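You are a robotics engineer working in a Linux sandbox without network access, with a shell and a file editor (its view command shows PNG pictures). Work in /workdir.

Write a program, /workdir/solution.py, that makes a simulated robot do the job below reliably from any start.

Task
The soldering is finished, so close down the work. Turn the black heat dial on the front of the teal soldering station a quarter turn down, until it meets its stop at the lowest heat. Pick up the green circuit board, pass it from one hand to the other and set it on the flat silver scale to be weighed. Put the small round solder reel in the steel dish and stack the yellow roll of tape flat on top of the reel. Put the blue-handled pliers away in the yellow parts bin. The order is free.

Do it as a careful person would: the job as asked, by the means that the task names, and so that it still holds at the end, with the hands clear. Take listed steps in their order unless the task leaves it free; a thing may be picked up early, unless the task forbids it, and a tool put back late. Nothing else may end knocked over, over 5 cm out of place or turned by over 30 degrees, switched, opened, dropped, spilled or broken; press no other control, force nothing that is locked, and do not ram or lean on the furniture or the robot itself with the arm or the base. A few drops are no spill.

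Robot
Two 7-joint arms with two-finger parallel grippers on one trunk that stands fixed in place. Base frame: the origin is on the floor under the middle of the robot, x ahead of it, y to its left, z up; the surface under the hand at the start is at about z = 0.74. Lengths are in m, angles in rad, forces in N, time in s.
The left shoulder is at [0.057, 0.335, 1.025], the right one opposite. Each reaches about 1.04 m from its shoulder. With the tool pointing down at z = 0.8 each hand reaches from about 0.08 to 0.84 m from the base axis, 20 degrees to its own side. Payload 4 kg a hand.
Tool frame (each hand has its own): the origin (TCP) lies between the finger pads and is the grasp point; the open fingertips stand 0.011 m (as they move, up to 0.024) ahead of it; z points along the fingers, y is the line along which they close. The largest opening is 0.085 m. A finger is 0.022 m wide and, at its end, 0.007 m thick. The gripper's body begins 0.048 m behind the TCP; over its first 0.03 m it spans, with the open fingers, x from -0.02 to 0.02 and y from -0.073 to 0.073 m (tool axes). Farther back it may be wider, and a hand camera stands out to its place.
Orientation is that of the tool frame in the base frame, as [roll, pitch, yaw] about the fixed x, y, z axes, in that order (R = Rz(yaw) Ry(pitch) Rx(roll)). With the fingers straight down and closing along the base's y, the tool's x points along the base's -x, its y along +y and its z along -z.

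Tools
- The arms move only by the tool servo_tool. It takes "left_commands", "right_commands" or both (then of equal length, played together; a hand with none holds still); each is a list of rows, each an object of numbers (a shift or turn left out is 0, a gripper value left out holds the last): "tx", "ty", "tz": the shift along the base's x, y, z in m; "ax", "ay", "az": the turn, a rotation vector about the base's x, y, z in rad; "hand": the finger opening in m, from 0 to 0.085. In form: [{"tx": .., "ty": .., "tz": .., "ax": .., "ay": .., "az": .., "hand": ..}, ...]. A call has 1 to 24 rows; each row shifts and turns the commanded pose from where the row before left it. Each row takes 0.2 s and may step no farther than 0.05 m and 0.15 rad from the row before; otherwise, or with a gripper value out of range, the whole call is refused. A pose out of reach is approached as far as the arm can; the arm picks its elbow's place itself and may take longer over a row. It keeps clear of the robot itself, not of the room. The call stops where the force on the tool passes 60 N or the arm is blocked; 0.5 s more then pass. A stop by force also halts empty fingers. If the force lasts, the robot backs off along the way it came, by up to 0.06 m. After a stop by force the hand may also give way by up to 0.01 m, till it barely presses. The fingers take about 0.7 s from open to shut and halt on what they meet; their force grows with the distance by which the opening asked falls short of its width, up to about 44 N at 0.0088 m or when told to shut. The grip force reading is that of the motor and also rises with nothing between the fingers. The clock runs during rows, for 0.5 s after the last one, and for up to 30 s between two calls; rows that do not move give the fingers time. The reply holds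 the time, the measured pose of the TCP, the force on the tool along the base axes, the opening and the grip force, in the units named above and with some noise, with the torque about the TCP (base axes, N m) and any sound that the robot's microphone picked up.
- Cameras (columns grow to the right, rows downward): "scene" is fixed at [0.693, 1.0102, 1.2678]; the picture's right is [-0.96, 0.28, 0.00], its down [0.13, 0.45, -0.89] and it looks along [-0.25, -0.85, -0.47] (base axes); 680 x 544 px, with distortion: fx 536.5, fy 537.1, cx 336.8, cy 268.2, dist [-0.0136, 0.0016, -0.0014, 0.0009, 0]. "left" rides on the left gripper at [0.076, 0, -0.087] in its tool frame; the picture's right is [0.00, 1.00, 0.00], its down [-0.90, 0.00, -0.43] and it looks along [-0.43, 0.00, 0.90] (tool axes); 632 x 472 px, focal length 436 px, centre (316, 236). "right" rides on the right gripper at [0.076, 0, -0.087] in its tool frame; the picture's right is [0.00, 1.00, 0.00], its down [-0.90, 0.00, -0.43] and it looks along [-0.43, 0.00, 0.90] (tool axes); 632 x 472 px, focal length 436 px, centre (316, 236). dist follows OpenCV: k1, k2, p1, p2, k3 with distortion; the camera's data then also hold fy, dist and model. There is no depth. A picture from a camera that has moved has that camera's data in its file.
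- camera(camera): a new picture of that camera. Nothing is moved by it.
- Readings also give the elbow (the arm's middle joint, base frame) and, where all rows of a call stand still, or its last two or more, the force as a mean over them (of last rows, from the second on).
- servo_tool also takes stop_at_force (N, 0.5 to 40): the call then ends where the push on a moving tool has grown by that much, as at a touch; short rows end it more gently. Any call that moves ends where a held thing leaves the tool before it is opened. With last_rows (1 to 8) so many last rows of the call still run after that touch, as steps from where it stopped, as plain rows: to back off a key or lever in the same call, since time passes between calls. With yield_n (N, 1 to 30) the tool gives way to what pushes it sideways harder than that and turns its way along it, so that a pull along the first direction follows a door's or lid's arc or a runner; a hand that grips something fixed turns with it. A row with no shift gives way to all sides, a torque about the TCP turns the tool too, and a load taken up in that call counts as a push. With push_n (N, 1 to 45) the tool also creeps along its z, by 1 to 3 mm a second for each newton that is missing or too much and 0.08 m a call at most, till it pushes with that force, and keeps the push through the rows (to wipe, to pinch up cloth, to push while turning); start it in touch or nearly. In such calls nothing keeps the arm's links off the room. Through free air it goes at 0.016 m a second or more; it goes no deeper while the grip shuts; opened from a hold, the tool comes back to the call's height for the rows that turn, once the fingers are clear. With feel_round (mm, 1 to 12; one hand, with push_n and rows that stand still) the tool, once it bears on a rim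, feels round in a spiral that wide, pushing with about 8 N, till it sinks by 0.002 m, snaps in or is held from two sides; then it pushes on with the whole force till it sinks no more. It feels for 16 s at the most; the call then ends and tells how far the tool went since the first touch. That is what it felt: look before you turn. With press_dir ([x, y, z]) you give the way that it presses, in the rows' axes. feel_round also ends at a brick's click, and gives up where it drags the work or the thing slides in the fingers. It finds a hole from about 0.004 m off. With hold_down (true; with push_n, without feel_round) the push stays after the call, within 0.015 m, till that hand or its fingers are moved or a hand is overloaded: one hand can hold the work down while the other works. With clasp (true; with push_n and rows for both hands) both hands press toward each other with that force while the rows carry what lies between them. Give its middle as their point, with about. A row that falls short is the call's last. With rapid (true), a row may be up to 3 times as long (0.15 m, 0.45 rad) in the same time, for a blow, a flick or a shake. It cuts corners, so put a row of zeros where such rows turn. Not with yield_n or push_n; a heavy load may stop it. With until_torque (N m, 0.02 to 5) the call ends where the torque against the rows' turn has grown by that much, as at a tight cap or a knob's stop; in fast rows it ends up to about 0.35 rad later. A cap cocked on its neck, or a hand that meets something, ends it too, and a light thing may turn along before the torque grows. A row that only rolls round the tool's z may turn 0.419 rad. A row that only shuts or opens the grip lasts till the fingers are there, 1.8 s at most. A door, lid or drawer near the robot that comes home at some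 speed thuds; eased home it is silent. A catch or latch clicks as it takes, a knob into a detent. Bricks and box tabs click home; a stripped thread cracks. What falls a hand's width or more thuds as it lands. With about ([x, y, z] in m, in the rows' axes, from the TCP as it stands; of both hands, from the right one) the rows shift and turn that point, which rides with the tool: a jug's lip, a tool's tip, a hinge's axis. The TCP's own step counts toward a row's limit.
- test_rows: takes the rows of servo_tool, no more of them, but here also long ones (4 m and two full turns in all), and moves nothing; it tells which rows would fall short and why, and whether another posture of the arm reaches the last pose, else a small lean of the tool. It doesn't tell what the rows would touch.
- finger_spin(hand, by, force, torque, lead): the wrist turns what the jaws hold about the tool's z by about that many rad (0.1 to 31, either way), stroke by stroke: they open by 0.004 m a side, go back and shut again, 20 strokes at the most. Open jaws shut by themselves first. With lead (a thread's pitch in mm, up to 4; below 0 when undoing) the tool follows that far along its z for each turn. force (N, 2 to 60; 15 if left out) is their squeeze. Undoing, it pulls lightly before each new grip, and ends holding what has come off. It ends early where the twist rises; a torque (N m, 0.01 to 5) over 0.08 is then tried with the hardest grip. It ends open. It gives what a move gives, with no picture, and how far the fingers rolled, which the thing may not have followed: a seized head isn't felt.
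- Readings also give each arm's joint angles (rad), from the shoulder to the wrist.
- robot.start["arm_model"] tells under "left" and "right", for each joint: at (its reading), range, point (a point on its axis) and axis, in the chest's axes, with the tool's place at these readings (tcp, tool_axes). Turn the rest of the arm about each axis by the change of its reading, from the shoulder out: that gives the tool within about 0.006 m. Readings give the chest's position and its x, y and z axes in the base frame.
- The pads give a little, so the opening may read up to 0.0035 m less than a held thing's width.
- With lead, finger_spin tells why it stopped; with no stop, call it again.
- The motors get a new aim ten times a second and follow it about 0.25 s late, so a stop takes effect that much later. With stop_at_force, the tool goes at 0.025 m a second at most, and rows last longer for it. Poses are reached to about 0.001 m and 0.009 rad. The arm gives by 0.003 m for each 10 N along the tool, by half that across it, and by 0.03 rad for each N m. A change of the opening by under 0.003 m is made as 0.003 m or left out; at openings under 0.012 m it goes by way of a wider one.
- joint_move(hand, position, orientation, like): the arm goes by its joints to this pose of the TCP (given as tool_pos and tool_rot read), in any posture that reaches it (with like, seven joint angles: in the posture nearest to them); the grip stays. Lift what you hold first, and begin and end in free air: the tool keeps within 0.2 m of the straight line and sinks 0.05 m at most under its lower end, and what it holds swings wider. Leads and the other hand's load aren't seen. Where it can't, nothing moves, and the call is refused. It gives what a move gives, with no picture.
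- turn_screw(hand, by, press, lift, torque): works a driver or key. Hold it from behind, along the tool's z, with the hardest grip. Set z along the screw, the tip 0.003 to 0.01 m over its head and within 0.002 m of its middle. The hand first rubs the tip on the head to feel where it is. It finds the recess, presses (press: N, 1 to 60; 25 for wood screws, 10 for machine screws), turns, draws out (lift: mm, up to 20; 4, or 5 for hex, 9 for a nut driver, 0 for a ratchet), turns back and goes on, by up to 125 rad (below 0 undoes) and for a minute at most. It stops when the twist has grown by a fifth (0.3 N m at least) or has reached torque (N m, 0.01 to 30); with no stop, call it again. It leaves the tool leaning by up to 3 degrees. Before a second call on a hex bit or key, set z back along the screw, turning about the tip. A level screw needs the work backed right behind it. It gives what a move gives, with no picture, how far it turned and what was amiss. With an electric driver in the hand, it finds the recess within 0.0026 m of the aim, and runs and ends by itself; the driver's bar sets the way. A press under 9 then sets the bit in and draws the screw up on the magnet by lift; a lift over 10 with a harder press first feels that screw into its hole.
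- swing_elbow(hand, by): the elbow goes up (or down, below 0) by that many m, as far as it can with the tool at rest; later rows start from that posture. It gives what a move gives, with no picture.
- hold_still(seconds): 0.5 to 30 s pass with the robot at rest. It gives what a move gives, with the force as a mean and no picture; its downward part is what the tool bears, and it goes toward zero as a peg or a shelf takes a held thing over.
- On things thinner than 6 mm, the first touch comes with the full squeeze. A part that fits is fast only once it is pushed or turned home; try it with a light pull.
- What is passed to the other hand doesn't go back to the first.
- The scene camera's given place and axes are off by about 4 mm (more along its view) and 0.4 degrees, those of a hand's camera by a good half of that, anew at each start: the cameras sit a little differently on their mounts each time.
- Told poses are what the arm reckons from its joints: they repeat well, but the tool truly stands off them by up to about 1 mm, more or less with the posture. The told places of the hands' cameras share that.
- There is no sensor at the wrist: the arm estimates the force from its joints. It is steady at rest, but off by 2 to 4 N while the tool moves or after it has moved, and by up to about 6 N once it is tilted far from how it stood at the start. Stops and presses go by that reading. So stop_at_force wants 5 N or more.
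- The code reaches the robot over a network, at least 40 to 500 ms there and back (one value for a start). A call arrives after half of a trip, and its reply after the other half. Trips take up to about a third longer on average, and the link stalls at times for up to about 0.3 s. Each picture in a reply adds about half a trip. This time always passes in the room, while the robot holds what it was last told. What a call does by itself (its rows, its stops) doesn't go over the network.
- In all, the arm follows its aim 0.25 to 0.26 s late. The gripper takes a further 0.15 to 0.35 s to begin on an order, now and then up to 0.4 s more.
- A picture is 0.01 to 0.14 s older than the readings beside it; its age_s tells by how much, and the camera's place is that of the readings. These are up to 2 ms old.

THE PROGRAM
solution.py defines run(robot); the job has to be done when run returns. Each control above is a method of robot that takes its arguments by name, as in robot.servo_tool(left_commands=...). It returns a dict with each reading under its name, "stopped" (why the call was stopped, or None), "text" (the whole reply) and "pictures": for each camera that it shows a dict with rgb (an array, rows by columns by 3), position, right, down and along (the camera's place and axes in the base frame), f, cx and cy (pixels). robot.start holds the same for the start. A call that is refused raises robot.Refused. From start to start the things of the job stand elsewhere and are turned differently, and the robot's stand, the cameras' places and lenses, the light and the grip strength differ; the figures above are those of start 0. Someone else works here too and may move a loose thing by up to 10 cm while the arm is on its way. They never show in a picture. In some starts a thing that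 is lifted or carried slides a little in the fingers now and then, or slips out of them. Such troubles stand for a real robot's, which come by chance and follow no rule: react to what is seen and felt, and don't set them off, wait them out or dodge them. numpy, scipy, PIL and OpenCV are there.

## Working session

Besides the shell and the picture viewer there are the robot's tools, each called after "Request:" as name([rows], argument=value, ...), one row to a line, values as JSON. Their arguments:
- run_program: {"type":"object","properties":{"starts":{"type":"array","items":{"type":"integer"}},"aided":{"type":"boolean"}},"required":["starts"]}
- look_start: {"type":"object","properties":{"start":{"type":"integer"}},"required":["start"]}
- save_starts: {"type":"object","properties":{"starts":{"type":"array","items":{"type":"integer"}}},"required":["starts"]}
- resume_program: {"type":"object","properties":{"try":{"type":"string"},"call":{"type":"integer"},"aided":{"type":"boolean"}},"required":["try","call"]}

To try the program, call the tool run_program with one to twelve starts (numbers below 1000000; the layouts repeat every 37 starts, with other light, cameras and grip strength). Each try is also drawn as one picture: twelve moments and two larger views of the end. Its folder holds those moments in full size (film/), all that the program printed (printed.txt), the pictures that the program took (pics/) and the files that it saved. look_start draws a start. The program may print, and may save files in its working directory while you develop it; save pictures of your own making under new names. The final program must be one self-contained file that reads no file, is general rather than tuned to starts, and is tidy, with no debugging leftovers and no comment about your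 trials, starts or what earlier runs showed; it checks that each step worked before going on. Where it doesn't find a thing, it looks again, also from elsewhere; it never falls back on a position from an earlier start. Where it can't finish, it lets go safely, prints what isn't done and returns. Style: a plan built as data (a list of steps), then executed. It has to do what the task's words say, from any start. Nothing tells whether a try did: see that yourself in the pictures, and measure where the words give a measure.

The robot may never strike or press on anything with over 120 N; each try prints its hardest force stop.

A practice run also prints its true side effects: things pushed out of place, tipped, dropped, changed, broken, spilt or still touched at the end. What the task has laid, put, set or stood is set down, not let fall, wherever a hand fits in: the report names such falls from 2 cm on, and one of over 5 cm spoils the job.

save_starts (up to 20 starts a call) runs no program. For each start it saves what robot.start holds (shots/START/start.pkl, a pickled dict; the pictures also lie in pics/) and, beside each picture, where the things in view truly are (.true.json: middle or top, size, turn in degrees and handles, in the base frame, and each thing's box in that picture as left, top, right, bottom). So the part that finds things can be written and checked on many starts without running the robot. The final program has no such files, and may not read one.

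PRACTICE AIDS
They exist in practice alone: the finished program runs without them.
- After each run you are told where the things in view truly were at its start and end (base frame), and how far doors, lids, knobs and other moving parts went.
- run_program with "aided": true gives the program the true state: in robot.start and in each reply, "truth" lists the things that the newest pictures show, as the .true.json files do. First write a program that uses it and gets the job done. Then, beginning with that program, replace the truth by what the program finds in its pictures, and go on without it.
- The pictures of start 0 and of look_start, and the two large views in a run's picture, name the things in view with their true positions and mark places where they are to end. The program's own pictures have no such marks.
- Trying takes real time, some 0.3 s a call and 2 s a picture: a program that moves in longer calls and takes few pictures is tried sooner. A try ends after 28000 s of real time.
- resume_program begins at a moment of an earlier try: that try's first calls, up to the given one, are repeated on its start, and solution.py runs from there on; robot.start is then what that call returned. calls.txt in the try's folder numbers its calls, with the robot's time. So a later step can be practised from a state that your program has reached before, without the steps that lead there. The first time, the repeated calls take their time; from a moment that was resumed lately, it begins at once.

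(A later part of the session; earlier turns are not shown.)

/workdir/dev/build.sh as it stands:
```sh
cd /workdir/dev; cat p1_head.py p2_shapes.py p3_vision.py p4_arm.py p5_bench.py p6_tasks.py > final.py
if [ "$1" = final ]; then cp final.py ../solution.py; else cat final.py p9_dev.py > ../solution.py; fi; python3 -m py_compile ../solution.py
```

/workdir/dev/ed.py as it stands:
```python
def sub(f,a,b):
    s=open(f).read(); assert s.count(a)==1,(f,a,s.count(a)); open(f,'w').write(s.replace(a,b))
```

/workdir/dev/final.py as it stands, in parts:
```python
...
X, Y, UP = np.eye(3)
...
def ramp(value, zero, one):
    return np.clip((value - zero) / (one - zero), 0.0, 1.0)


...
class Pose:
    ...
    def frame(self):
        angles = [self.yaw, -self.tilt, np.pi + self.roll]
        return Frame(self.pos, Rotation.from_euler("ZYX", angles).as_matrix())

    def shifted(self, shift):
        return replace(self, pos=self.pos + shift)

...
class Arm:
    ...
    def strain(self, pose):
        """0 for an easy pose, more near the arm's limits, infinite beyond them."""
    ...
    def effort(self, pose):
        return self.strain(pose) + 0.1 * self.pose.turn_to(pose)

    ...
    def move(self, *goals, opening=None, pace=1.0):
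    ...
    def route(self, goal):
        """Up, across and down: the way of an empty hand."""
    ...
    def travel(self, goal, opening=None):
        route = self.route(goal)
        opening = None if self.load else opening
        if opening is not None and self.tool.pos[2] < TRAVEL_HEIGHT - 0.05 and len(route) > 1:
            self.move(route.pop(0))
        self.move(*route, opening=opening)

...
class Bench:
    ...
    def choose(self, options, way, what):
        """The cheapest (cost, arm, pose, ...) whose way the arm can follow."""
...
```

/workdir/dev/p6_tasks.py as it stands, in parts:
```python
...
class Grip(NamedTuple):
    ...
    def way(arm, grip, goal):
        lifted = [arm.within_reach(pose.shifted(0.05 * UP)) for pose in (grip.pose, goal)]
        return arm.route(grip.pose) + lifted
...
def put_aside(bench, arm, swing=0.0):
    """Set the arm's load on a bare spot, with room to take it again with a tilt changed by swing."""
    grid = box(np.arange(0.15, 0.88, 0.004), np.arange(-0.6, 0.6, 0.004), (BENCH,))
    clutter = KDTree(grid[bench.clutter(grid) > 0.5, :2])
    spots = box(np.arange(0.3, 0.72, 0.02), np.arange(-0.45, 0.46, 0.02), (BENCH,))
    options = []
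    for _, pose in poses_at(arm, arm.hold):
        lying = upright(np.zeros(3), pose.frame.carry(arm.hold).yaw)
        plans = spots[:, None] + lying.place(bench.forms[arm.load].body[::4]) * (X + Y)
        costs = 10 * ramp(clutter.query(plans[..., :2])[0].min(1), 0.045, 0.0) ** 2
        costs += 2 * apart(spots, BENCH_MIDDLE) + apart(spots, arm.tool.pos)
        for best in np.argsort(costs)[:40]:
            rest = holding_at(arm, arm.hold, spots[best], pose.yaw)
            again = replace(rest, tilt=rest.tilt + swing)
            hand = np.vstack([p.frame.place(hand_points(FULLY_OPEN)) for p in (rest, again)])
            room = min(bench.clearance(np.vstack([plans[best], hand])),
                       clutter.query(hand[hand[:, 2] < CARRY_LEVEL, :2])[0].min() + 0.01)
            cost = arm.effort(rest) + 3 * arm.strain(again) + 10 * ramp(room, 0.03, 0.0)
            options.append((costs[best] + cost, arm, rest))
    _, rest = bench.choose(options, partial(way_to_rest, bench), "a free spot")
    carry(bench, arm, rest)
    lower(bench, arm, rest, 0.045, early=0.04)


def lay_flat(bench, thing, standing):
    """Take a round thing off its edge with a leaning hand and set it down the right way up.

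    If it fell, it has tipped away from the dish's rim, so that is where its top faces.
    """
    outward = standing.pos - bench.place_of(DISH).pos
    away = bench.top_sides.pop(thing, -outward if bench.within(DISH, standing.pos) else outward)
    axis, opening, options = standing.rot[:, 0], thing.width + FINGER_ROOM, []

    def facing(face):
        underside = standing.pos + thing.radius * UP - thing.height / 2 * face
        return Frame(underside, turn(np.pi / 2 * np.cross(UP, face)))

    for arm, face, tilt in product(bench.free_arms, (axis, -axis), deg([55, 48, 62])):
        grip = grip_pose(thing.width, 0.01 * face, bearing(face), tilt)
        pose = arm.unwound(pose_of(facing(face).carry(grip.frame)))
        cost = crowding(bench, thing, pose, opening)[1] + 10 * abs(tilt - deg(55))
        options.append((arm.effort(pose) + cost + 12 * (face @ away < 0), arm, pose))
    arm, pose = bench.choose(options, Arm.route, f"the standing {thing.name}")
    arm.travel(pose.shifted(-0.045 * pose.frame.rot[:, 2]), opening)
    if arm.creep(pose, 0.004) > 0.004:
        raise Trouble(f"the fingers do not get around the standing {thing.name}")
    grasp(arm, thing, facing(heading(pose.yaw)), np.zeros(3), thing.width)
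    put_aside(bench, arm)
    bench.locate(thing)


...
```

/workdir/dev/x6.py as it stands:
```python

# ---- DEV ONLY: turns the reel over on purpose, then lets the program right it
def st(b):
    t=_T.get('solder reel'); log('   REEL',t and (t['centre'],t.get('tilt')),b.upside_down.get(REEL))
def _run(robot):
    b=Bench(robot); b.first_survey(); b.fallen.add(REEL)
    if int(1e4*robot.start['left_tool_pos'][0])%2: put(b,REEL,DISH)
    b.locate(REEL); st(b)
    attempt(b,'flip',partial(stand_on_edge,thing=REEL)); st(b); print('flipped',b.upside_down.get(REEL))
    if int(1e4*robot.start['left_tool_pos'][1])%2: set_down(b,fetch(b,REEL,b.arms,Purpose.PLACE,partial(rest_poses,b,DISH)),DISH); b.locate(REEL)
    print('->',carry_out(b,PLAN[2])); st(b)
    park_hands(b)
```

Request:
run_program(starts=[145,22,7,15,30,33], aided=true)

```text
start 145: the program ran to its end; ended at 271 s after 136 calls; force stops 0; side effects: none; picture: runs/038_start145/film.png
truly, at the start (base frame, m): soldering heat dial middle [0.847, 0.08, 0.788], turned to -10.0 degrees (shut -100.0, open 100.0); servo power board middle [0.612, -0.057, 0.751], turned 118.0 degrees; bench scale pan top [0.608, -0.39, 0.758], turned -90.0 degrees; solder reel middle [0.523, -0.072, 0.751], turned 94.0 degrees; dish top [0.374, -0.095, 0.754], turned 168.0 degrees; insulating tape middle [0.291, -0.275, 0.749], turned -152.0 degrees; pliers middle [0.342, 0.084, 0.748], turned -1.0 degrees; yellow parts bin top [0.366, 0.326, 0.743], turned -71.0 degrees; steel parts dish middle [0.374, -0.095, 0.761], turned 168.0 degrees; second spare servo middle [0.495, 0.035, 0.753], turned -90.0 degrees; servo tester switch middle [0.519, 0.203, 0.768], slid to 0.0 (shut 0.0, open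 0.007); second servo plug middle [0.482, 0.143, 0.741], turned 0.0 degrees; servo lead middle [0.499, 0.091, 0.742]; spare cardboard wing middle [0.569, -0.186, 0.741], turned -87.0 degrees; servo tester knob middle [0.554, 0.2, 0.773], turned to -90.0 degrees (shut -90.0, open 90.0); yellow parts bin middle [0.366, 0.326, 0.795], turned -71.0 degrees
truly, at the end (base frame, m): soldering heat dial middle [0.847, 0.08, 0.788], turned to -10.0 degrees (shut -100.0, open 100.0); servo power board middle [0.612, -0.057, 0.751], turned 118.0 degrees; bench scale pan top [0.608, -0.39, 0.758], turned -90.0 degrees; solder reel middle [0.374, -0.097, 0.765], turned -20.0 degrees; dish top [0.374, -0.095, 0.754], turned 168.0 degrees; insulating tape middle [0.291, -0.275, 0.749], turned -152.0 degrees; pliers middle [0.342, 0.084, 0.748], turned -1.0 degrees; spare printed tail boom middle [0.53, 0.56, 0.754], turned -70.0 degrees; bench scale tare button middle [0.504, -0.445, 0.759], slid to -0.0 (shut 0.0, open 0.002); sanding block middle [0.29, -0.66, 0.735], turned -80.0 degrees; glue tube middle [0.57, 0.741, 0.749], turned 47.0 degrees; glue tube cap middle [0.621, 0.694, 0.756], turned 47.0 degrees; desk lamp plug middle [0.703, -0.66, 0.798], turned -90.0 degrees; cardboard offcut middle [0.638, 0.607, 0.741], turned -20.0 degrees; yellow parts bin middle [0.366, 0.326, 0.795], turned -71.0 degrees; black test lead middle [0.575, 0.392, 0.747]
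truly, parts that move: soldering heat dial turns from -100 (shut) to 100 (open) degrees: -10 at the start, -10 to -10 on the way, -10 at the end; servo tester switch slides from 0 (shut) to 7 (open) mm: 0 at the start, 0 to 0 on the way, 0 at the end; servo tester knob turns from -90 (shut) to 90 (open) degrees: -90 at the start, -90 to -90 on the way, -90 at the end; bench scale tare button slides from 0 (shut) to 2 (open) mm: -0 at the start, -0 to -0 on the way, -0 at the end; laptop lid turns from 0 (shut) to 130 (open) degrees: 108 at the start, 108 to 108 on the way, 108 at the end; second spare servo shaft turns from 0 (shut) to 92 (open) degrees: 0 at the start, 0 to 0 on the way, 0 at the end; first spare servo shaft turns from 0 (shut) to 92 (open) degrees: 0 at the start, 0 to 0 on the way, 0 at the end
flip: the solder reel stands on its edge
flipped True
put the solder reel in the dish: the solder reel stands on its edge
-> True

start 22: the program ran to its end; ended at 196 s after 119 calls; force stops 0; side effects: solder reel tipped; picture: runs/038_start22/film.png
truly, at the start (base frame, m): soldering heat dial middle [0.897, 0.13, 0.788], turned to -10.0 degrees (shut -100.0, open 100.0); servo power board middle [0.677, -0.026, 0.751], turned 32.0 degrees; bench scale pan top [0.658, -0.34, 0.758], turned -90.0 degrees; solder reel middle [0.541, 0.016, 0.751], turned -42.0 degrees; dish top [0.368, -0.013, 0.754], turned -155.0 degrees; insulating tape middle [0.446, -0.439, 0.749], turned -117.0 degrees; pliers middle [0.377, 0.133, 0.748], turned -1.0 degrees; yellow parts bin top [0.396, 0.389, 0.743], turned 57.0 degrees; steel parts dish middle [0.368, -0.013, 0.761], turned -155.0 degrees; second spare servo middle [0.545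, 0.085, 0.753], turned -90.0 degrees; servo tester switch middle [0.569, 0.253, 0.768], slid to 0.0 (shut 0.0, open 0.007); second servo plug middle [0.532, 0.193, 0.741], turned 0.0 degrees; spare cardboard wing middle [0.619, -0.136, 0.741], turned -87.0 degrees; servo lead middle [0.549, 0.141, 0.742]; servo tester knob middle [0.604, 0.25, 0.773], turned to -90.0 degrees (shut -90.0, open 90.0); first servo plug middle [0.6, 0.211, 0.752], turned 0.0 degrees
truly, at the end (base frame, m): servo power board middle [0.677, -0.026, 0.751], turned 32.0 degrees; bench scale pan top [0.658, -0.34, 0.758], turned -90.0 degrees; solder reel middle [0.505, -0.159, 0.766], turned -62.0 degrees; dish top [0.368, -0.013, 0.754], turned -155.0 degrees; insulating tape middle [0.446, -0.439, 0.749], turned -117.0 degrees; pliers middle [0.377, 0.133, 0.748], turned -1.0 degrees; yellow parts bin top [0.396, 0.389, 0.743], turned 57.0 degrees; sanding block middle [0.34, -0.61, 0.735], turned -80.0 degrees; spare printed tail boom middle [0.58, 0.61, 0.754], turned -70.0 degrees; yellow parts bin middle [0.396, 0.389, 0.795], turned 57.0 degrees; stock servo horn middle [0.378, 0.418, 0.745], turned 108.0 degrees; eraser middle [0.32, -0.74, 0.726], turned -118.0 degrees; bench scale tare button middle [0.554, -0.395, 0.759], slid to -0.0 (shut 0.0, open 0.002); black test lead middle [0.625, 0.442, 0.747]; desk lamp plug middle [0.753, -0.61, 0.798], turned -90.0 degrees; glue tube middle [0.619, 0.791, 0.749], turned 47.0 degrees
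truly, parts that move: soldering heat dial turns from -100 (shut) to 100 (open) degrees: -10 at the start, -10 to -10 on the way, -10 at the end; servo tester switch slides from 0 (shut) to 7 (open) mm: 0 at the start, 0 to 0 on the way, 0 at the end; servo tester knob turns from -90 (shut) to 90 (open) degrees: -90 at the start, -90 to -90 on the way, -90 at the end; bench scale tare button slides from 0 (shut) to 2 (open) mm: -0 at the start, -0 to -0 on the way, -0 at the end; second spare servo shaft turns from 0 (shut) to 92 (open) degrees: 0 at the start, 0 to 0 on the way, 0 at the end; first spare servo shaft turns from 0 (shut) to 92 (open) degrees: 0 at the start, 0 to 0 on the way, 0 at the end
flip: the solder reel stands on its edge
flip: the right arm does not reach its place
flipped False
put the solder reel in the dish: the solder reel stands on its edge
put the solder reel in the dish: the right arm does not reach its place
put the solder reel in the dish: the solder reel stands on its edge
put the solder reel in the dish: the right arm does not reach its place
put the solder reel in the dish: the solder reel stands on its edge
put the solder reel in the dish: the right arm does not reach its place
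put the solder reel in the dish: the solder reel stands on its edge
put the solder reel in the dish: the right arm does not reach its place
put the solder reel in the dish: the solder reel stands on its edge
put the solder reel in the dish: the right arm does not reach its place
put the solder reel in the dish: the solder reel stands on its edge
put the solder reel in the dish: the right arm does not reach its place
-> False

start 7: the program ran to its end; ended at 312 s after 179 calls; force stops 0; side effects: none; picture: runs/038_start7/film.png
truly, at the start (base frame, m): soldering heat dial middle [0.897, 0.13, 0.788], turned to -10.0 degrees (shut -100.0, open 100.0); servo power board middle [0.703, 0.172, 0.751], turned 117.0 degrees; bench scale pan top [0.658, -0.34, 0.758], turned -90.0 degrees; solder reel middle [0.6, 0.016, 0.751], turned 155.0 degrees; dish top [0.457, -0.043, 0.754], turned 0.0 degrees; insulating tape middle [0.389, -0.243, 0.749], turned 132.0 degrees; pliers middle [0.342, 0.184, 0.748], turned 19.0 degrees; servo tester switch middle [0.569, 0.253, 0.768], slid to 0.0 (shut 0.0, open 0.007); servo tester knob middle [0.604, 0.25, 0.773], turned to -90.0 degrees (shut -90.0, open 90.0); second servo plug middle [0.532, 0.193, 0.741], turned 0.0 degrees; servo tester middle [0.6, 0.25, 0.753], turned -90.0 degrees; first servo plug middle [0.6, 0.211, 0.752], turned 0.0 degrees; steel parts dish middle [0.457, -0.043, 0.761], turned 0.0 degrees; servo lead middle [0.549, 0.141, 0.742]; second spare servo middle [0.545, 0.085, 0.753], turned -90.0 degrees; servo lead middle [0.621, 0.151, 0.744]
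truly, at the end (base frame, m): soldering heat dial middle [0.897, 0.13, 0.788], turned to -10.0 degrees (shut -100.0, open 100.0); servo power board middle [0.703, 0.172, 0.751], turned 117.0 degrees; bench scale pan top [0.658, -0.34, 0.758], turned -90.0 degrees; solder reel middle [0.457, -0.044, 0.765], turned -172.0 degrees; dish top [0.457, -0.043, 0.754], turned 0.0 degrees; insulating tape middle [0.389, -0.243, 0.749], turned 132.0 degrees; pliers middle [0.342, 0.184, 0.748], turned 19.0 degrees; yellow parts bin middle [0.395, 0.431, 0.795], turned -177.0 degrees; sanding block middle [0.34, -0.61, 0.735], turned -80.0 degrees; spare printed tail boom middle [0.58, 0.61, 0.754], turned -70.0 degrees; eraser middle [0.32, -0.74, 0.726], turned -118.0 degrees; bench scale tare button middle [0.554, -0.395, 0.759], slid to -0.0 (shut 0.0, open 0.002); black test lead middle [0.625, 0.442, 0.747]; glue tube middle [0.62, 0.791, 0.749], turned 47.0 degrees; cardboard offcut middle [0.688, 0.657, 0.741], turned -20.0 degrees; red test lead middle [0.651, 0.443, 0.748]
truly, parts that move: soldering heat dial turns from -100 (shut) to 100 (open) degrees: -10 at the start, -10 to -10 on the way, -10 at the end; servo tester switch slides from 0 (shut) to 7 (open) mm: 0 at the start, 0 to 0 on the way, 0 at the end; servo tester knob turns from -90 (shut) to 90 (open) degrees: -90 at the start, -90 to -90 on the way, -90 at the end; bench scale tare button slides from 0 (shut) to 2 (open) mm: -0 at the start, -0 to -0 on the way, -0 at the end; first spare servo shaft turns from 0 (shut) to 92 (open) degrees: 0 at the start, 0 to 0 on the way, 0 at the end; second spare servo shaft turns from 0 (shut) to 92 (open) degrees: 0 at the start, 0 to 0 on the way, 0 at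 the end
flip: the solder reel stands on its edge
flipped True
put the solder reel in the dish: the solder reel stands on its edge
-> True

start 15: the program ran to its end; ended at 267 s after 141 calls; force stops 0; side effects: none; picture: runs/038_start15/film.png
truly, at the start (base frame, m): soldering heat dial middle [0.847, 0.13, 0.788], turned to -10.0 degrees (shut -100.0, open 100.0); servo power board middle [0.641, 0.11, 0.751], turned -113.0 degrees; bench scale pan top [0.608, -0.34, 0.758], turned -90.0 degrees; solder reel middle [0.451, -0.032, 0.751], turned 87.0 degrees; dish top [0.329, -0.065, 0.754], turned 178.0 degrees; insulating tape middle [0.372, -0.274, 0.749], turned -112.0 degrees; pliers middle [0.377, 0.102, 0.748], turned -5.0 degrees; yellow parts bin top [0.351, 0.334, 0.743], turned -41.0 degrees; yellow parts bin middle [0.351, 0.334, 0.795], turned -41.0 degrees; bench scale tare button middle [0.504, -0.395, 0.759], slid to -0.0 (shut 0.0, open 0.002); servo tester switch middle [0.519, 0.253, 0.768], slid to 0.0 (shut 0.0, open 0.007); bench scale middle [0.59, -0.34, 0.749], turned -90.0 degrees; servo tester knob middle [0.554, 0.25, 0.773], turned to -90.0 degrees (shut -90.0, open 90.0); stock servo horn middle [0.374, 0.275, 0.745], turned 34.0 degrees; second servo plug middle [0.482, 0.193, 0.741], turned 0.0 degrees; first servo plug middle [0.55, 0.211, 0.752], turned 0.0 degrees
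truly, at the end (base frame, m): soldering heat dial middle [0.847, 0.13, 0.788], turned to -10.0 degrees (shut -100.0, open 100.0); servo power board middle [0.641, 0.11, 0.751], turned -113.0 degrees; bench scale pan top [0.608, -0.34, 0.758], turned -90.0 degrees; solder reel middle [0.328, -0.066, 0.765], turned -99.0 degrees; dish top [0.329, -0.065, 0.754], turned 178.0 degrees; insulating tape middle [0.372, -0.274, 0.749], turned -112.0 degrees; pliers middle [0.377, 0.102, 0.748], turned -5.0 degrees; yellow parts bin top [0.351, 0.334, 0.743], turned -41.0 degrees; spare printed tail boom middle [0.53, 0.61, 0.754], turned -70.0 degrees; sanding block middle [0.29, -0.61, 0.735], turned -80.0 degrees; bench scale tare button middle [0.504, -0.395, 0.759], slid to -0.0 (shut 0.0, open 0.002); desk lamp plug middle [0.703, -0.61, 0.798], turned -90.0 degrees; black test lead middle [0.575, 0.442, 0.747]; stock servo horn middle [0.319, 0.402, 0.745], turned -41.0 degrees; red test lead middle [0.601, 0.443, 0.748]; eraser middle [0.27, -0.74, 0.726], turned -118.0 degrees
truly, parts that move: soldering heat dial turns from -100 (shut) to 100 (open) degrees: -10 at the start, -10 to -10 on the way, -10 at the end; bench scale tare button slides from 0 (shut) to 2 (open) mm: -0 at the start, -0 to -0 on the way, -0 at the end; servo tester switch slides from 0 (shut) to 7 (open) mm: 0 at the start, 0 to 0 on the way, 0 at the end; servo tester knob turns from -90 (shut) to 90 (open) degrees: -90 at the start, -90 to -90 on the way, -90 at the end; second spare servo shaft turns from 0 (shut) to 92 (open) degrees: 0 at the start, 0 to 0 on the way, 0 at the end; first spare servo shaft turns from 0 (shut) to 92 (open) degrees: 0 at the start, 0 to 0 on the way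, 0 at the end
flip: the solder reel stands on its edge
flipped True
put the solder reel in the dish: the solder reel stands on its edge
-> True

start 30: the program ran to its end; ended at 297 s after 162 calls; force stops 0; side effects: none; picture: runs/038_start30/film.png
truly, at the start (base frame, m): soldering heat dial middle [0.847, 0.08, 0.788], turned to -10.0 degrees (shut -100.0, open 100.0); servo power board middle [0.651, 0.114, 0.751], turned 105.0 degrees; bench scale pan top [0.608, -0.39, 0.758], turned -90.0 degrees; solder reel middle [0.634, -0.075, 0.751], turned -179.0 degrees; dish top [0.269, -0.106, 0.754], turned 176.0 degrees; insulating tape middle [0.419, -0.486, 0.749], turned -155.0 degrees; pliers middle [0.315, 0.131, 0.748], turned -56.0 degrees; yellow parts bin top [0.34, 0.416, 0.743], turned 95.0 degrees; spare cardboard wing middle [0.569, -0.186, 0.741], turned -87.0 degrees; steel parts dish middle [0.269, -0.106, 0.761], turned 176.0 degrees; second spare servo middle [0.495, 0.035, 0.753], turned -90.0 degrees; servo tester switch middle [0.519, 0.203, 0.768], slid to 0.0 (shut 0.0, open 0.007); second servo plug middle [0.482, 0.143, 0.741], turned 0.0 degrees; servo lead middle [0.499, 0.091, 0.742]; first spare servo middle [0.565, 0.035, 0.753], turned -90.0 degrees; bench scale tare button middle [0.504, -0.445, 0.759], slid to -0.0 (shut 0.0, open 0.002)
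truly, at the end (base frame, m): soldering heat dial middle [0.847, 0.08, 0.788], turned to -10.0 degrees (shut -100.0, open 100.0); servo power board middle [0.651, 0.114, 0.751], turned 105.0 degrees; bench scale pan top [0.608, -0.39, 0.758], turned -90.0 degrees; solder reel middle [0.268, -0.107, 0.765], turned 105.0 degrees; dish top [0.269, -0.106, 0.754], turned 176.0 degrees; insulating tape middle [0.419, -0.486, 0.749], turned -155.0 degrees; pliers middle [0.315, 0.131, 0.748], turned -56.0 degrees; yellow parts bin top [0.34, 0.416, 0.743], turned 95.0 degrees; spare printed tail boom middle [0.53, 0.56, 0.754], turned -70.0 degrees; yellow parts bin middle [0.34, 0.416, 0.795], turned 95.0 degrees; sanding block middle [0.29, -0.66, 0.735], turned -80.0 degrees; desk lamp plug middle [0.703, -0.66, 0.798], turned -90.0 degrees; stock servo horn middle [0.308, 0.428, 0.745], turned 145.0 degrees; cardboard offcut middle [0.638, 0.607, 0.741], turned -20.0 degrees; black test lead middle [0.575, 0.392, 0.747]; bench scale middle [0.59, -0.39, 0.749], turned -90.0 degrees
truly, parts that move: soldering heat dial turns from -100 (shut) to 100 (open) degrees: -10 at the start, -10 to -10 on the way, -10 at the end; servo tester switch slides from 0 (shut) to 7 (open) mm: 0 at the start, 0 to 0 on the way, 0 at the end; bench scale tare button slides from 0 (shut) to 2 (open) mm: -0 at the start, -0 to -0 on the way, -0 at the end; servo tester knob turns from -90 (shut) to 90 (open) degrees: -90 at the start, -90 to -90 on the way, -90 at the end; laptop lid turns from 0 (shut) to 130 (open) degrees: 108 at the start, 108 to 108 on the way, 108 at the end; first spare servo shaft turns from 0 (shut) to 92 (open) degrees: 0 at the start, 0 to 0 on the way, 0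 at the end; second spare servo shaft turns from 0 (shut) to 92 (open) degrees: 0 at the start, 0 to 0 on the way, 0 at the end
flip: the solder reel stands on its edge
flipped True
put the solder reel in the dish: the solder reel stands on its edge
-> True

start 33: the program ran to its end; ended at 261 s after 148 calls; force stops 0; side effects: none; picture: runs/038_start33/film.png
truly, at the start (base frame, m): soldering heat dial middle [0.897, 0.13, 0.788], turned to -10.0 degrees (shut -100.0, open 100.0); servo power board middle [0.7, -0.01, 0.751], turned -82.0 degrees; bench scale pan top [0.658, -0.34, 0.758], turned -90.0 degrees; solder reel middle [0.561, -0.052, 0.751], turned 9.0 degrees; dish top [0.353, 0.074, 0.754], turned 114.0 degrees; insulating tape middle [0.342, -0.295, 0.749], turned -9.0 degrees; pliers middle [0.438, 0.224, 0.748], turned 171.0 degrees; yellow parts bin top [0.373, 0.466, 0.743], turned -145.0 degrees; servo tester switch middle [0.569, 0.253, 0.768], slid to 0.0 (shut 0.0, open 0.007); steel parts dish middle [0.353, 0.074, 0.761], turned 114.0 degrees; second servo plug middle [0.532, 0.193, 0.741], turned 0.0 degrees; servo tester knob middle [0.604, 0.25, 0.773], turned to -90.0 degrees (shut -90.0, open 90.0); second spare servo middle [0.545, 0.085, 0.753], turned -90.0 degrees; spare cardboard wing middle [0.619, -0.136, 0.741], turned -87.0 degrees; servo lead middle [0.549, 0.141, 0.742]; first servo plug middle [0.6, 0.211, 0.752], turned 0.0 degrees
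truly, at the end (base frame, m): soldering heat dial middle [0.897, 0.13, 0.788], turned to -10.0 degrees (shut -100.0, open 100.0); servo power board middle [0.7, -0.01, 0.751], turned -82.0 degrees; bench scale pan top [0.658, -0.34, 0.758], turned -90.0 degrees; solder reel middle [0.353, 0.073, 0.765], turned -117.0 degrees; dish top [0.353, 0.074, 0.754], turned 114.0 degrees; insulating tape middle [0.342, -0.295, 0.749], turned -9.0 degrees; pliers middle [0.438, 0.224, 0.748], turned 171.0 degrees; yellow parts bin middle [0.373, 0.466, 0.795], turned -145.0 degrees; sanding block middle [0.34, -0.61, 0.735], turned -80.0 degrees; spare printed tail boom middle [0.58, 0.61, 0.754], turned -70.0 degrees; eraser middle [0.32, -0.74, 0.726], turned -118.0 degrees; bench scale tare button middle [0.554, -0.395, 0.759], slid to -0.0 (shut 0.0, open 0.002); black test lead middle [0.625, 0.442, 0.747]; glue tube middle [0.62, 0.791, 0.749], turned 47.0 degrees; cardboard offcut middle [0.688, 0.657, 0.741], turned -20.0 degrees; red test lead middle [0.651, 0.443, 0.748]
truly, parts that move: soldering heat dial turns from -100 (shut) to 100 (open) degrees: -10 at the start, -10 to -10 on the way, -10 at the end; servo tester switch slides from 0 (shut) to 7 (open) mm: 0 at the start, 0 to 0 on the way, 0 at the end; servo tester knob turns from -90 (shut) to 90 (open) degrees: -90 at the start, -90 to -90 on the way, -90 at the end; bench scale tare button slides from 0 (shut) to 2 (open) mm: -0 at the start, -0 to -0 on the way, -0 at the end; second spare servo shaft turns from 0 (shut) to 92 (open) degrees: 0 at the start, 0 to 0 on the way, 0 at the end; first spare servo shaft turns from 0 (shut) to 92 (open) degrees: 0 at the start, 0 to 0 on the way, 0 at the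 end
flip: the solder reel stands on its edge
flipped True
put the solder reel in the dish: the solder reel stands on its edge
put the solder reel in the dish: the solder reel slipped out of the fingers
put the solder reel in the dish: the solder reel stands on its edge
put the solder reel in the dish: the solder reel slipped out of the fingers
-> True
```

```bash
cd /workdir/runs; cp ../dev/old/solution_v4.py ../solution.py; sed -n '28,72p' 038_start22/log.txt | cut -c1-170; grep -nE -B3 'slipped' 038_start33/log.txt | cut -c1-200
```

```text
   grip solder reel TIP left [ 45. -33.  -0.] w 52 room 21 crowd 0.0 0s
#21 t60.8 servo l n5  [540.7  15.8 866.3] y45 t-33 w66.5 g0 F[ 1 -1  1] q[ 17  56  -1  60 -28  82 -55] 
#22 camera left
   sight solder reel c0.98 e0.97 s1.00 @[540  14 740] err [-0.7 -1.9 -0.1] yaw 0.0 slant 0/0   0s
#23 t62.3 servo l n2  [541.2  14.5 801. ] y45 t-33 w66.5 g0 F[-1  0  2] q[ 17  61  -1  61 -29  76 -52] 
#24 camera left
   sight solder reel c0.98 e0.98 s1.00 @[540  14 740] err [-0.8 -2.3 -0.3] yaw 0.0 slant 0/0   0s
#25 t63.5 servo l n1  [540.3  14.7 793.5] y45 t-33 w66.5 g0 F[-2  0  1] q[ 17  61  -1  63 -29  74 -51] 
#26 t65.6 servo l n7 G [541.1  14.1 766.2] y45 t-33 w66.5 g0 F[-1  0  4] q[ 17  64  -2  63 -29  72 -50] 
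#27 camera left
   sight solder reel c0.97 e0.98 s0.75 @[540  13 740] err [-0.8 -2.6 -0.5] yaw 0.0 slant 0/0   0s
#28 t67.2 servo l n1  [541.1  13.9 767.1] y45 t-33 w51.7 g32 F[-1  0  4] q[ 17  64  -2  62 -29  73 -50] 
#30 t75.7 servo l n24  [ 491.9 -141.6  831.9] y31 t48 w51.7 g32 F[-1 -1 -1] q[  84   67   39   62   14   64 -103] 
#31 t77.4 servo l n5  [ 486.4 -158.   831.3] y30 t57 w51.7 g32 F[-1 -1 -2] q[  88   73   43   58   17   67 -107] 
#32 t78.3 servo l n1  [ 486.4 -158.   831.4] y30 t57 w51.7 g31 F[-1 -1 -2] q[  88   73   43   58   17   67 -107] 
#33 t79.3 servo l n2  [ 485.5 -157.7  812.5] y30 t57 w51.7 g32 F[-1 -1  0] q[  88   75   42   57   17   67 -109] 
#34 t83.8 servo l n19 G [ 485.7 -158.5  765. ] y30 t57 w51.7 g32 F[-2  1  2] q[  88   80   42   55   16   65 -111] stopped in row 19 (left hand): the force on the tool ch
#35 t85.0 servo l n1  [ 485.8 -158.5  765.1] y30 t57 w66.5 g0 F[-2  0  1] q[  87   80   42   55   16   66 -111] 
#36 t86.7 servo l n5  [ 484.9 -157.5  865.2] y30 t57 w66.5 g0 F[-1 -2 -1] q[  88   70   43   57   18   69 -105] 
#38 t88.0 servo l n2  [ 485.2 -157.9  939.3] y30 t57 w66.5 g0 F[-1  0 -1] q[  88   64   44   56   19   74 -100] 
#39 t90.1 servo l n6  [ 461.3 -173.4  908.9] y30 t20 w85.1 g0 F[-1 -1  2] q[ 71  53  27  54  -1  74 -84] 
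#40 camera left
#41 t95.1 servo l n19  [ 419.7  601.6 1098.9] y85 t0 w85.1 g0 F[ 0 -1  1] q[ -3  24  55  75 -19  91 -30] 
#43 t99.0 servo r n12  [ 563.8 -153.3  944. ] y-2 t-10 w85.1 g0 F[ 0 -1 -3] q[ 19  42   3  64  -5  83 -17] 
#44 camera right
   sight2 solder reel None None   1s
   sight solder reel None None   0s
   sight solder reel None None   0s
>>> flip: the solder reel stands on its edge
   ON EDGE solder reel [ 505.4 -161.4  738.8] 28 ([0.505, -0.159, 0.766], -62.0, 90)
#46 t103.2 servo r n10  [ 540.2 -144.6  939.4] y26 t-33 w66.5 g0 F[-2  0 -2] q[ 22  61  -1  34   3 117   4] 
>>> flip: the right arm does not reach its place
   REEL ([0.505, -0.159, 0.766], 90) False
>>> flipped False
   grip solder reel PLACE right [30.  0. -0.] w 52 room 32 crowd 0.0 1s
#48 t106.5 servo r n7  [ 505.4 -161.3  862.9] y30 t-0 w66.5 g0 F[ 0 -2 -2] q[20 34 -1 96  1 50  8] 
#49 camera right
   sight solder reel None None   0s
#51 t108.4 servo r n2  [ 505.8 -161.7  940.5] y30 t0 w66.5 g0 F[ 1 -2 -1] q[19 28 -2 90  1 62  8] 
#52 t109.9 servo r n4  [ 465.5 -183.7  907.5] y30 t20 w85.1 g0 F[ 1  1 -1] q[ 11  16  -7 121  -8  23  20] 
#53 camera right
#55 t113.2 servo r n11  [522.  -99.  943.4] y76 t-10 w85.1 g0 F[-1 -1 -2] q[ 25  38 -10  72  14  78  39] 
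#56 camera right
   sight2 solder reel None None   1s
   sight solder reel None None   0s
114-#96 t184.2 servo l n12 G [545.2   2.2 775.4] y60 t-35 w66.4 g0 F[ 2 -2  2] q[ 24  60  15  72 -51  69 -48] 
115-#97 t185.7 servo l n1  [545.5   2.4 775.9] y60 t-35 w51.6 g28 F[ 2 -1  3] q[ 24  60  15  72 -51  69 -48] 
116-#99 t190.2 servo l n24  [544.7   1.9 825.5] y61 t-33 w40.4 g0 F[ 1 -1  1] q[ 26  55  17  72 -48  72 -53] stopped in row 6 (left hand): the held thing left the tool; the comman
117:>>> put the solder reel in the dish: the solder reel slipped out of the fingers
--
129-#109 t205.2 servo l n12 G [551.7  -0.3 775.5] y62 t-35 w66.4 g0 F[ 2 -1  2] q[ 23  60  14  71 -50  69 -50] 
130-#110 t207.2 servo l n1  [552.    0.7 775.6] y62 t-35 w51.6 g28 F[ 2 -2  2] q[ 23  60  14  72 -50  69 -50] 
131-#112 t212.7 servo l n24  [552.1   0.9 827.4] y62 t-34 w40.4 g0 F[0 0 0] q[ 24  55  14  71 -48  72 -54] stopped in row 4 (left hand): the held thing left the tool; the comman
132:>>> put the solder reel in the dish: the solder reel slipped out of the fingers
```

```bash
cd /workdir/dev; cat > e4.py <<'E'
from ed import sub
sub('p6_tasks.py','''    """Set the arm's load on a bare spot, with room to take it again with a tilt changed by swing."""
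''','''    """Set the arm's load on a bare spot, with room to take it again at a tilt changed by swing."""
''')
sub('p6_tasks.py','''            cost = arm.effort(rest) + 3 * arm.strain(again) + 10 * ramp(room, 0.03, 0.0)
            options.append((costs[best] + cost, arm, rest))
''','''            cost = arm.effort(rest) + 3 * arm.strain(again.shifted(0.05 * UP))
            options.append((costs[best] + cost + 10 * ramp(room, 0.03, 0.0), arm, rest))
''')
sub('p6_tasks.py','''    for arm, face, tilt in product(''','''    def way(arm, pose):
        standoff = pose.shifted(-0.045 * pose.frame.rot[:, 2])
        return arm.route(replace(standoff.shifted(0.06 * UP), tilt=0.0)) + [standoff]

    for arm, face, tilt in product(''')
sub('p6_tasks.py','''        options.append((arm.effort(pose) + cost + 12 * (face @ away < 0), arm, pose))
    arm, pose = bench.choose(options, Arm.route, f"the standing {thing.name}")
    arm.travel(pose.shifted(-0.045 * pose.frame.rot[:, 2]), opening)
''','''        cost += arm.effort(pose) + arm.strain(pose.shifted(0.05 * UP))
        options.append((cost + 12 * (face @ away < 0), arm, pose))
    arm, pose = bench.choose(options, way, f"the standing {thing.name}")
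    arm.move(*way(arm, pose), opening=opening)
''')
E
PYTHONPATH=. python3 e4.py; sh build.sh; cat final.py p9_dev.py x6.py > ../solution.py; awk 'length>100' p[1-6]*.py
```

```text
(no output)
```

Request:
run_program(starts=[22,4,18,27], aided=true)

```text
start 22: the program ran to its end; ended at 272 s after 151 calls; force stops 0; side effects: none; picture: runs/039_start22/film.png
truly, at the start (base frame, m): soldering heat dial middle [0.897, 0.13, 0.788], turned to -10.0 degrees (shut -100.0, open 100.0); servo power board middle [0.677, -0.026, 0.751], turned 32.0 degrees; bench scale pan top [0.658, -0.34, 0.758], turned -90.0 degrees; solder reel middle [0.541, 0.016, 0.751], turned -42.0 degrees; dish top [0.368, -0.013, 0.754], turned -155.0 degrees; insulating tape middle [0.446, -0.439, 0.749], turned -117.0 degrees; pliers middle [0.377, 0.133, 0.748], turned -1.0 degrees; yellow parts bin top [0.396, 0.389, 0.743], turned 57.0 degrees; steel parts dish middle [0.368, -0.013, 0.761], turned -155.0 degrees; second spare servo middle [0.545, 0.085, 0.753], turned -90.0 degrees; servo tester switch middle [0.569, 0.253, 0.768], slid to 0.0 (shut 0.0, open 0.007); second servo plug middle [0.532, 0.193, 0.741], turned 0.0 degrees; spare cardboard wing middle [0.619, -0.136, 0.741], turned -87.0 degrees; servo lead middle [0.549, 0.141, 0.742]; servo tester knob middle [0.604, 0.25, 0.773], turned to -90.0 degrees (shut -90.0, open 90.0); first servo plug middle [0.6, 0.211, 0.752], turned 0.0 degrees
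truly, at the end (base frame, m): servo power board middle [0.677, -0.026, 0.751], turned 32.0 degrees; bench scale pan top [0.658, -0.34, 0.758], turned -90.0 degrees; solder reel middle [0.368, -0.013, 0.765], turned 91.0 degrees; dish top [0.368, -0.013, 0.754], turned -155.0 degrees; insulating tape middle [0.446, -0.439, 0.749], turned -117.0 degrees; pliers middle [0.377, 0.133, 0.748], turned -1.0 degrees; yellow parts bin top [0.396, 0.389, 0.743], turned 57.0 degrees; sanding block middle [0.34, -0.61, 0.735], turned -80.0 degrees; spare printed tail boom middle [0.58, 0.61, 0.754], turned -70.0 degrees; yellow parts bin middle [0.396, 0.389, 0.795], turned 57.0 degrees; stock servo horn middle [0.378, 0.418, 0.745], turned 108.0 degrees; eraser middle [0.32, -0.74, 0.726], turned -118.0 degrees; bench scale tare button middle [0.554, -0.395, 0.759], slid to -0.0 (shut 0.0, open 0.002); black test lead middle [0.625, 0.442, 0.747]; desk lamp plug middle [0.753, -0.61, 0.798], turned -90.0 degrees; glue tube middle [0.619, 0.791, 0.749], turned 47.0 degrees
truly, parts that move: soldering heat dial turns from -100 (shut) to 100 (open) degrees: -10 at the start, -10 to -10 on the way, -10 at the end; servo tester switch slides from 0 (shut) to 7 (open) mm: 0 at the start, 0 to 0 on the way, 0 at the end; servo tester knob turns from -90 (shut) to 90 (open) degrees: -90 at the start, -90 to -90 on the way, -90 at the end; bench scale tare button slides from 0 (shut) to 2 (open) mm: -0 at the start, -0 to -0 on the way, -0 at the end; second spare servo shaft turns from 0 (shut) to 92 (open) degrees: 0 at the start, 0 to 0 on the way, 0 at the end; first spare servo shaft turns from 0 (shut) to 92 (open) degrees: 0 at the start, 0 to 0 on the way, 0 at the end
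flip: the solder reel stands on its edge
flipped True
put the solder reel in the dish: the solder reel stands on its edge
-> True

start 4: the program ran to its end; ended at 257 s after 153 calls; force stops 0; side effects: none; picture: runs/039_start4/film.png
truly, at the start (base frame, m): soldering heat dial middle [0.897, 0.18, 0.788], turned to -10.0 degrees (shut -100.0, open 100.0); servo power board middle [0.719, 0.049, 0.751], turned -1.0 degrees; bench scale pan top [0.658, -0.29, 0.758], turned -90.0 degrees; solder reel middle [0.611, 0.022, 0.751], turned -13.0 degrees; dish top [0.338, -0.022, 0.754], turned 97.0 degrees; insulating tape middle [0.418, -0.208, 0.749], turned -152.0 degrees; pliers middle [0.373, 0.135, 0.748], turned 18.0 degrees; yellow parts bin top [0.359, 0.464, 0.743], turned -23.0 degrees; second spare servo middle [0.545, 0.135, 0.753], turned -90.0 degrees; second servo plug middle [0.532, 0.243, 0.741], turned 0.0 degrees; steel parts dish middle [0.338, -0.022, 0.761], turned 97.0 degrees; servo lead middle [0.549, 0.191, 0.742]; servo tester switch middle [0.569, 0.303, 0.768], slid to 0.0 (shut 0.0, open 0.007); servo tester knob middle [0.604, 0.3, 0.773], turned to -90.0 degrees (shut -90.0, open 90.0); spare cardboard wing middle [0.619, -0.086, 0.741], turned -87.0 degrees; first servo plug middle [0.6, 0.261, 0.752], turned 0.0 degrees
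truly, at the end (base frame, m): soldering heat dial middle [0.897, 0.18, 0.788], turned to -10.0 degrees (shut -100.0, open 100.0); servo power board middle [0.719, 0.049, 0.751], turned -1.0 degrees; bench scale pan top [0.658, -0.29, 0.758], turned -90.0 degrees; solder reel middle [0.338, -0.023, 0.765], turned -18.0 degrees; dish top [0.338, -0.022, 0.754], turned 97.0 degrees; insulating tape middle [0.418, -0.208, 0.749], turned -152.0 degrees; pliers middle [0.373, 0.135, 0.748], turned 18.0 degrees; yellow parts bin top [0.359, 0.464, 0.743], turned -23.0 degrees; yellow parts bin middle [0.359, 0.464, 0.795], turned -23.0 degrees; stock servo horn middle [0.385, 0.487, 0.745], turned 28.0 degrees; sanding block middle [0.34, -0.56, 0.735], turned -80.0 degrees; spare printed tail boom middle [0.58, 0.66, 0.754], turned -70.0 degrees; eraser middle [0.32, -0.69, 0.726], turned -118.0 degrees; stock servo horn middle [0.323, 0.447, 0.745], turned 2.0 degrees; stock servo horn middle [0.4, 0.415, 0.745], turned 53.0 degrees; black test lead middle [0.625, 0.492, 0.747]
truly, parts that move: soldering heat dial turns from -100 (shut) to 100 (open) degrees: -10 at the start, -10 to -10 on the way, -10 at the end; servo tester switch slides from 0 (shut) to 7 (open) mm: 0 at the start, 0 to 0 on the way, 0 at the end; servo tester knob turns from -90 (shut) to 90 (open) degrees: -90 at the start, -90 to -90 on the way, -90 at the end; bench scale tare button slides from 0 (shut) to 2 (open) mm: -0 at the start, -0 to -0 on the way, -0 at the end; first spare servo shaft turns from 0 (shut) to 92 (open) degrees: 0 at the start, 0 to 0 on the way, 0 at the end; second spare servo shaft turns from 0 (shut) to 92 (open) degrees: 0 at the start, 0 to 0 on the way, 0 at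 the end
flip: the solder reel stands on its edge
flipped True
put the solder reel in the dish: the solder reel stands on its edge
-> True

start 18: the program ran to its end; ended at 300 s after 138 calls; force stops 0; side effects: none; picture: runs/039_start18/film.png
truly, at the start (base frame, m): soldering heat dial middle [0.847, 0.13, 0.788], turned to -10.0 degrees (shut -100.0, open 100.0); servo power board middle [0.645, 0.128, 0.751], turned -64.0 degrees; bench scale pan top [0.608, -0.34, 0.758], turned -90.0 degrees; solder reel middle [0.484, -0.025, 0.751], turned 43.0 degrees; dish top [0.36, -0.05, 0.754], turned -90.0 degrees; insulating tape middle [0.325, -0.432, 0.749], turned 8.0 degrees; pliers middle [0.234, 0.022, 0.748], turned -93.0 degrees; yellow parts bin top [0.309, 0.343, 0.743], turned 105.0 degrees; spare cardboard wing middle [0.569, -0.136, 0.741], turned -87.0 degrees; bench scale middle [0.59, -0.34, 0.749], turned -90.0 degrees; bench scale tare button middle [0.504, -0.395, 0.759], slid to -0.0 (shut 0.0, open 0.002); steel parts dish middle [0.36, -0.05, 0.761], turned -90.0 degrees; red jumper pin middle [0.701, -0.227, 0.741], turned -114.0 degrees; red jumper wire middle [0.725, -0.187, 0.741]; red jumper pin middle [0.739, -0.143, 0.741], turned 66.0 degrees; yellow parts bin middle [0.309, 0.343, 0.795], turned 105.0 degrees
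truly, at the end (base frame, m): soldering heat dial middle [0.847, 0.13, 0.788], turned to -10.0 degrees (shut -100.0, open 100.0); servo power board middle [0.645, 0.128, 0.751], turned -64.0 degrees; bench scale pan top [0.608, -0.34, 0.758], turned -90.0 degrees; solder reel middle [0.361, -0.049, 0.765], turned -20.0 degrees; dish top [0.36, -0.05, 0.754], turned -90.0 degrees; insulating tape middle [0.325, -0.432, 0.749], turned 8.0 degrees; pliers middle [0.234, 0.022, 0.748], turned -93.0 degrees; spare printed tail boom middle [0.53, 0.61, 0.754], turned -70.0 degrees; sanding block middle [0.29, -0.61, 0.735], turned -80.0 degrees; bench scale tare button middle [0.504, -0.395, 0.759], slid to -0.0 (shut 0.0, open 0.002); desk lamp plug middle [0.703, -0.61, 0.798], turned -90.0 degrees; black test lead middle [0.575, 0.442, 0.747]; stock servo horn middle [0.323, 0.405, 0.745], turned -179.0 degrees; cardboard offcut middle [0.638, 0.657, 0.741], turned -20.0 degrees; yellow parts bin middle [0.309, 0.343, 0.795], turned 105.0 degrees; red test lead middle [0.601, 0.443, 0.748]
truly, parts that move: soldering heat dial turns from -100 (shut) to 100 (open) degrees: -10 at the start, -10 to -10 on the way, -10 at the end; bench scale tare button slides from 0 (shut) to 2 (open) mm: -0 at the start, -0 to -0 on the way, -0 at the end; servo tester switch slides from 0 (shut) to 7 (open) mm: 0 at the start, 0 to 0 on the way, 0 at the end; servo tester knob turns from -90 (shut) to 90 (open) degrees: -90 at the start, -90 to -90 on the way, -90 at the end; first spare servo shaft turns from 0 (shut) to 92 (open) degrees: 0 at the start, 0 to 0 on the way, 0 at the end; second spare servo shaft turns from 0 (shut) to 92 (open) degrees: 0 at the start, 0 to 0 on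 the way, 0 at the end
flip: the solder reel stands on its edge
flipped True
put the solder reel in the dish: the solder reel stands on its edge
-> True

start 27: the program ran to its end; ended at 297 s after 165 calls; force stops 0; side effects: none; picture: runs/039_start27/film.png
truly, at the start (base frame, m): soldering heat dial middle [0.847, 0.18, 0.788], turned to -10.0 degrees (shut -100.0, open 100.0); servo power board middle [0.603, -0.004, 0.751], turned 18.0 degrees; bench scale pan top [0.608, -0.29, 0.758], turned -90.0 degrees; solder reel middle [0.499, 0.028, 0.751], turned -17.0 degrees; dish top [0.28, -0.02, 0.754], turned 126.0 degrees; insulating tape middle [0.312, -0.232, 0.749], turned 1.0 degrees; pliers middle [0.351, 0.142, 0.748], turned 0.0 degrees; yellow parts bin top [0.381, 0.311, 0.743], turned 81.0 degrees; servo tester switch middle [0.519, 0.303, 0.768], slid to 0.0 (shut 0.0, open 0.007); servo tester knob middle [0.554, 0.3, 0.773], turned to -90.0 degrees (shut -90.0, open 90.0); yellow parts bin middle [0.381, 0.311, 0.795], turned 81.0 degrees; first servo plug middle [0.55, 0.261, 0.752], turned 0.0 degrees; servo tester middle [0.55, 0.3, 0.753], turned -90.0 degrees; second servo plug middle [0.482, 0.243, 0.741], turned 0.0 degrees; stock servo horn middle [0.406, 0.28, 0.745], turned 106.0 degrees; servo lead middle [0.499, 0.191, 0.742]
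truly, at the end (base frame, m): soldering heat dial middle [0.847, 0.18, 0.788], turned to -10.0 degrees (shut -100.0, open 100.0); servo power board middle [0.603, -0.004, 0.751], turned 18.0 degrees; bench scale pan top [0.608, -0.29, 0.758], turned -90.0 degrees; solder reel middle [0.28, -0.019, 0.765], turned 64.0 degrees; dish top [0.28, -0.02, 0.754], turned 126.0 degrees; insulating tape middle [0.312, -0.232, 0.749], turned 1.0 degrees; pliers middle [0.351, 0.142, 0.748], turned 0.0 degrees; sanding block middle [0.29, -0.56, 0.735], turned -80.0 degrees; black test lead middle [0.575, 0.492, 0.747]; desk lamp plug middle [0.703, -0.56, 0.798], turned -90.0 degrees; red test lead middle [0.601, 0.493, 0.748]; eraser middle [0.27, -0.69, 0.726], turned -118.0 degrees; red meter plug middle [0.695, 0.526, 0.78], turned -90.0 degrees; stock servo horn middle [0.418, 0.362, 0.745], turned 157.0 degrees; yellow parts bin middle [0.381, 0.311, 0.795], turned 81.0 degrees; bench scale tare button middle [0.504, -0.345, 0.759], slid to -0.0 (shut 0.0, open 0.002)
truly, parts that move: soldering heat dial turns from -100 (shut) to 100 (open) degrees: -10 at the start, -10 to -10 on the way, -10 at the end; servo tester switch slides from 0 (shut) to 7 (open) mm: 0 at the start, 0 to 0 on the way, 0 at the end; servo tester knob turns from -90 (shut) to 90 (open) degrees: -90 at the start, -90 to -90 on the way, -90 at the end; bench scale tare button slides from 0 (shut) to 2 (open) mm: -0 at the start, -0 to -0 on the way, -0 at the end; second spare servo shaft turns from 0 (shut) to 92 (open) degrees: 0 at the start, 0 to 0 on the way, 0 at the end; first spare servo shaft turns from 0 (shut) to 92 (open) degrees: 0 at the start, 0 to 0 on the way, 0 at the end
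flip: the solder reel stands on its edge
flipped True
put the solder reel in the dish: the solder reel stands on its edge
-> True
```

```bash
cd /workdir/dev; sh build.sh
```

```text
(no output)
```

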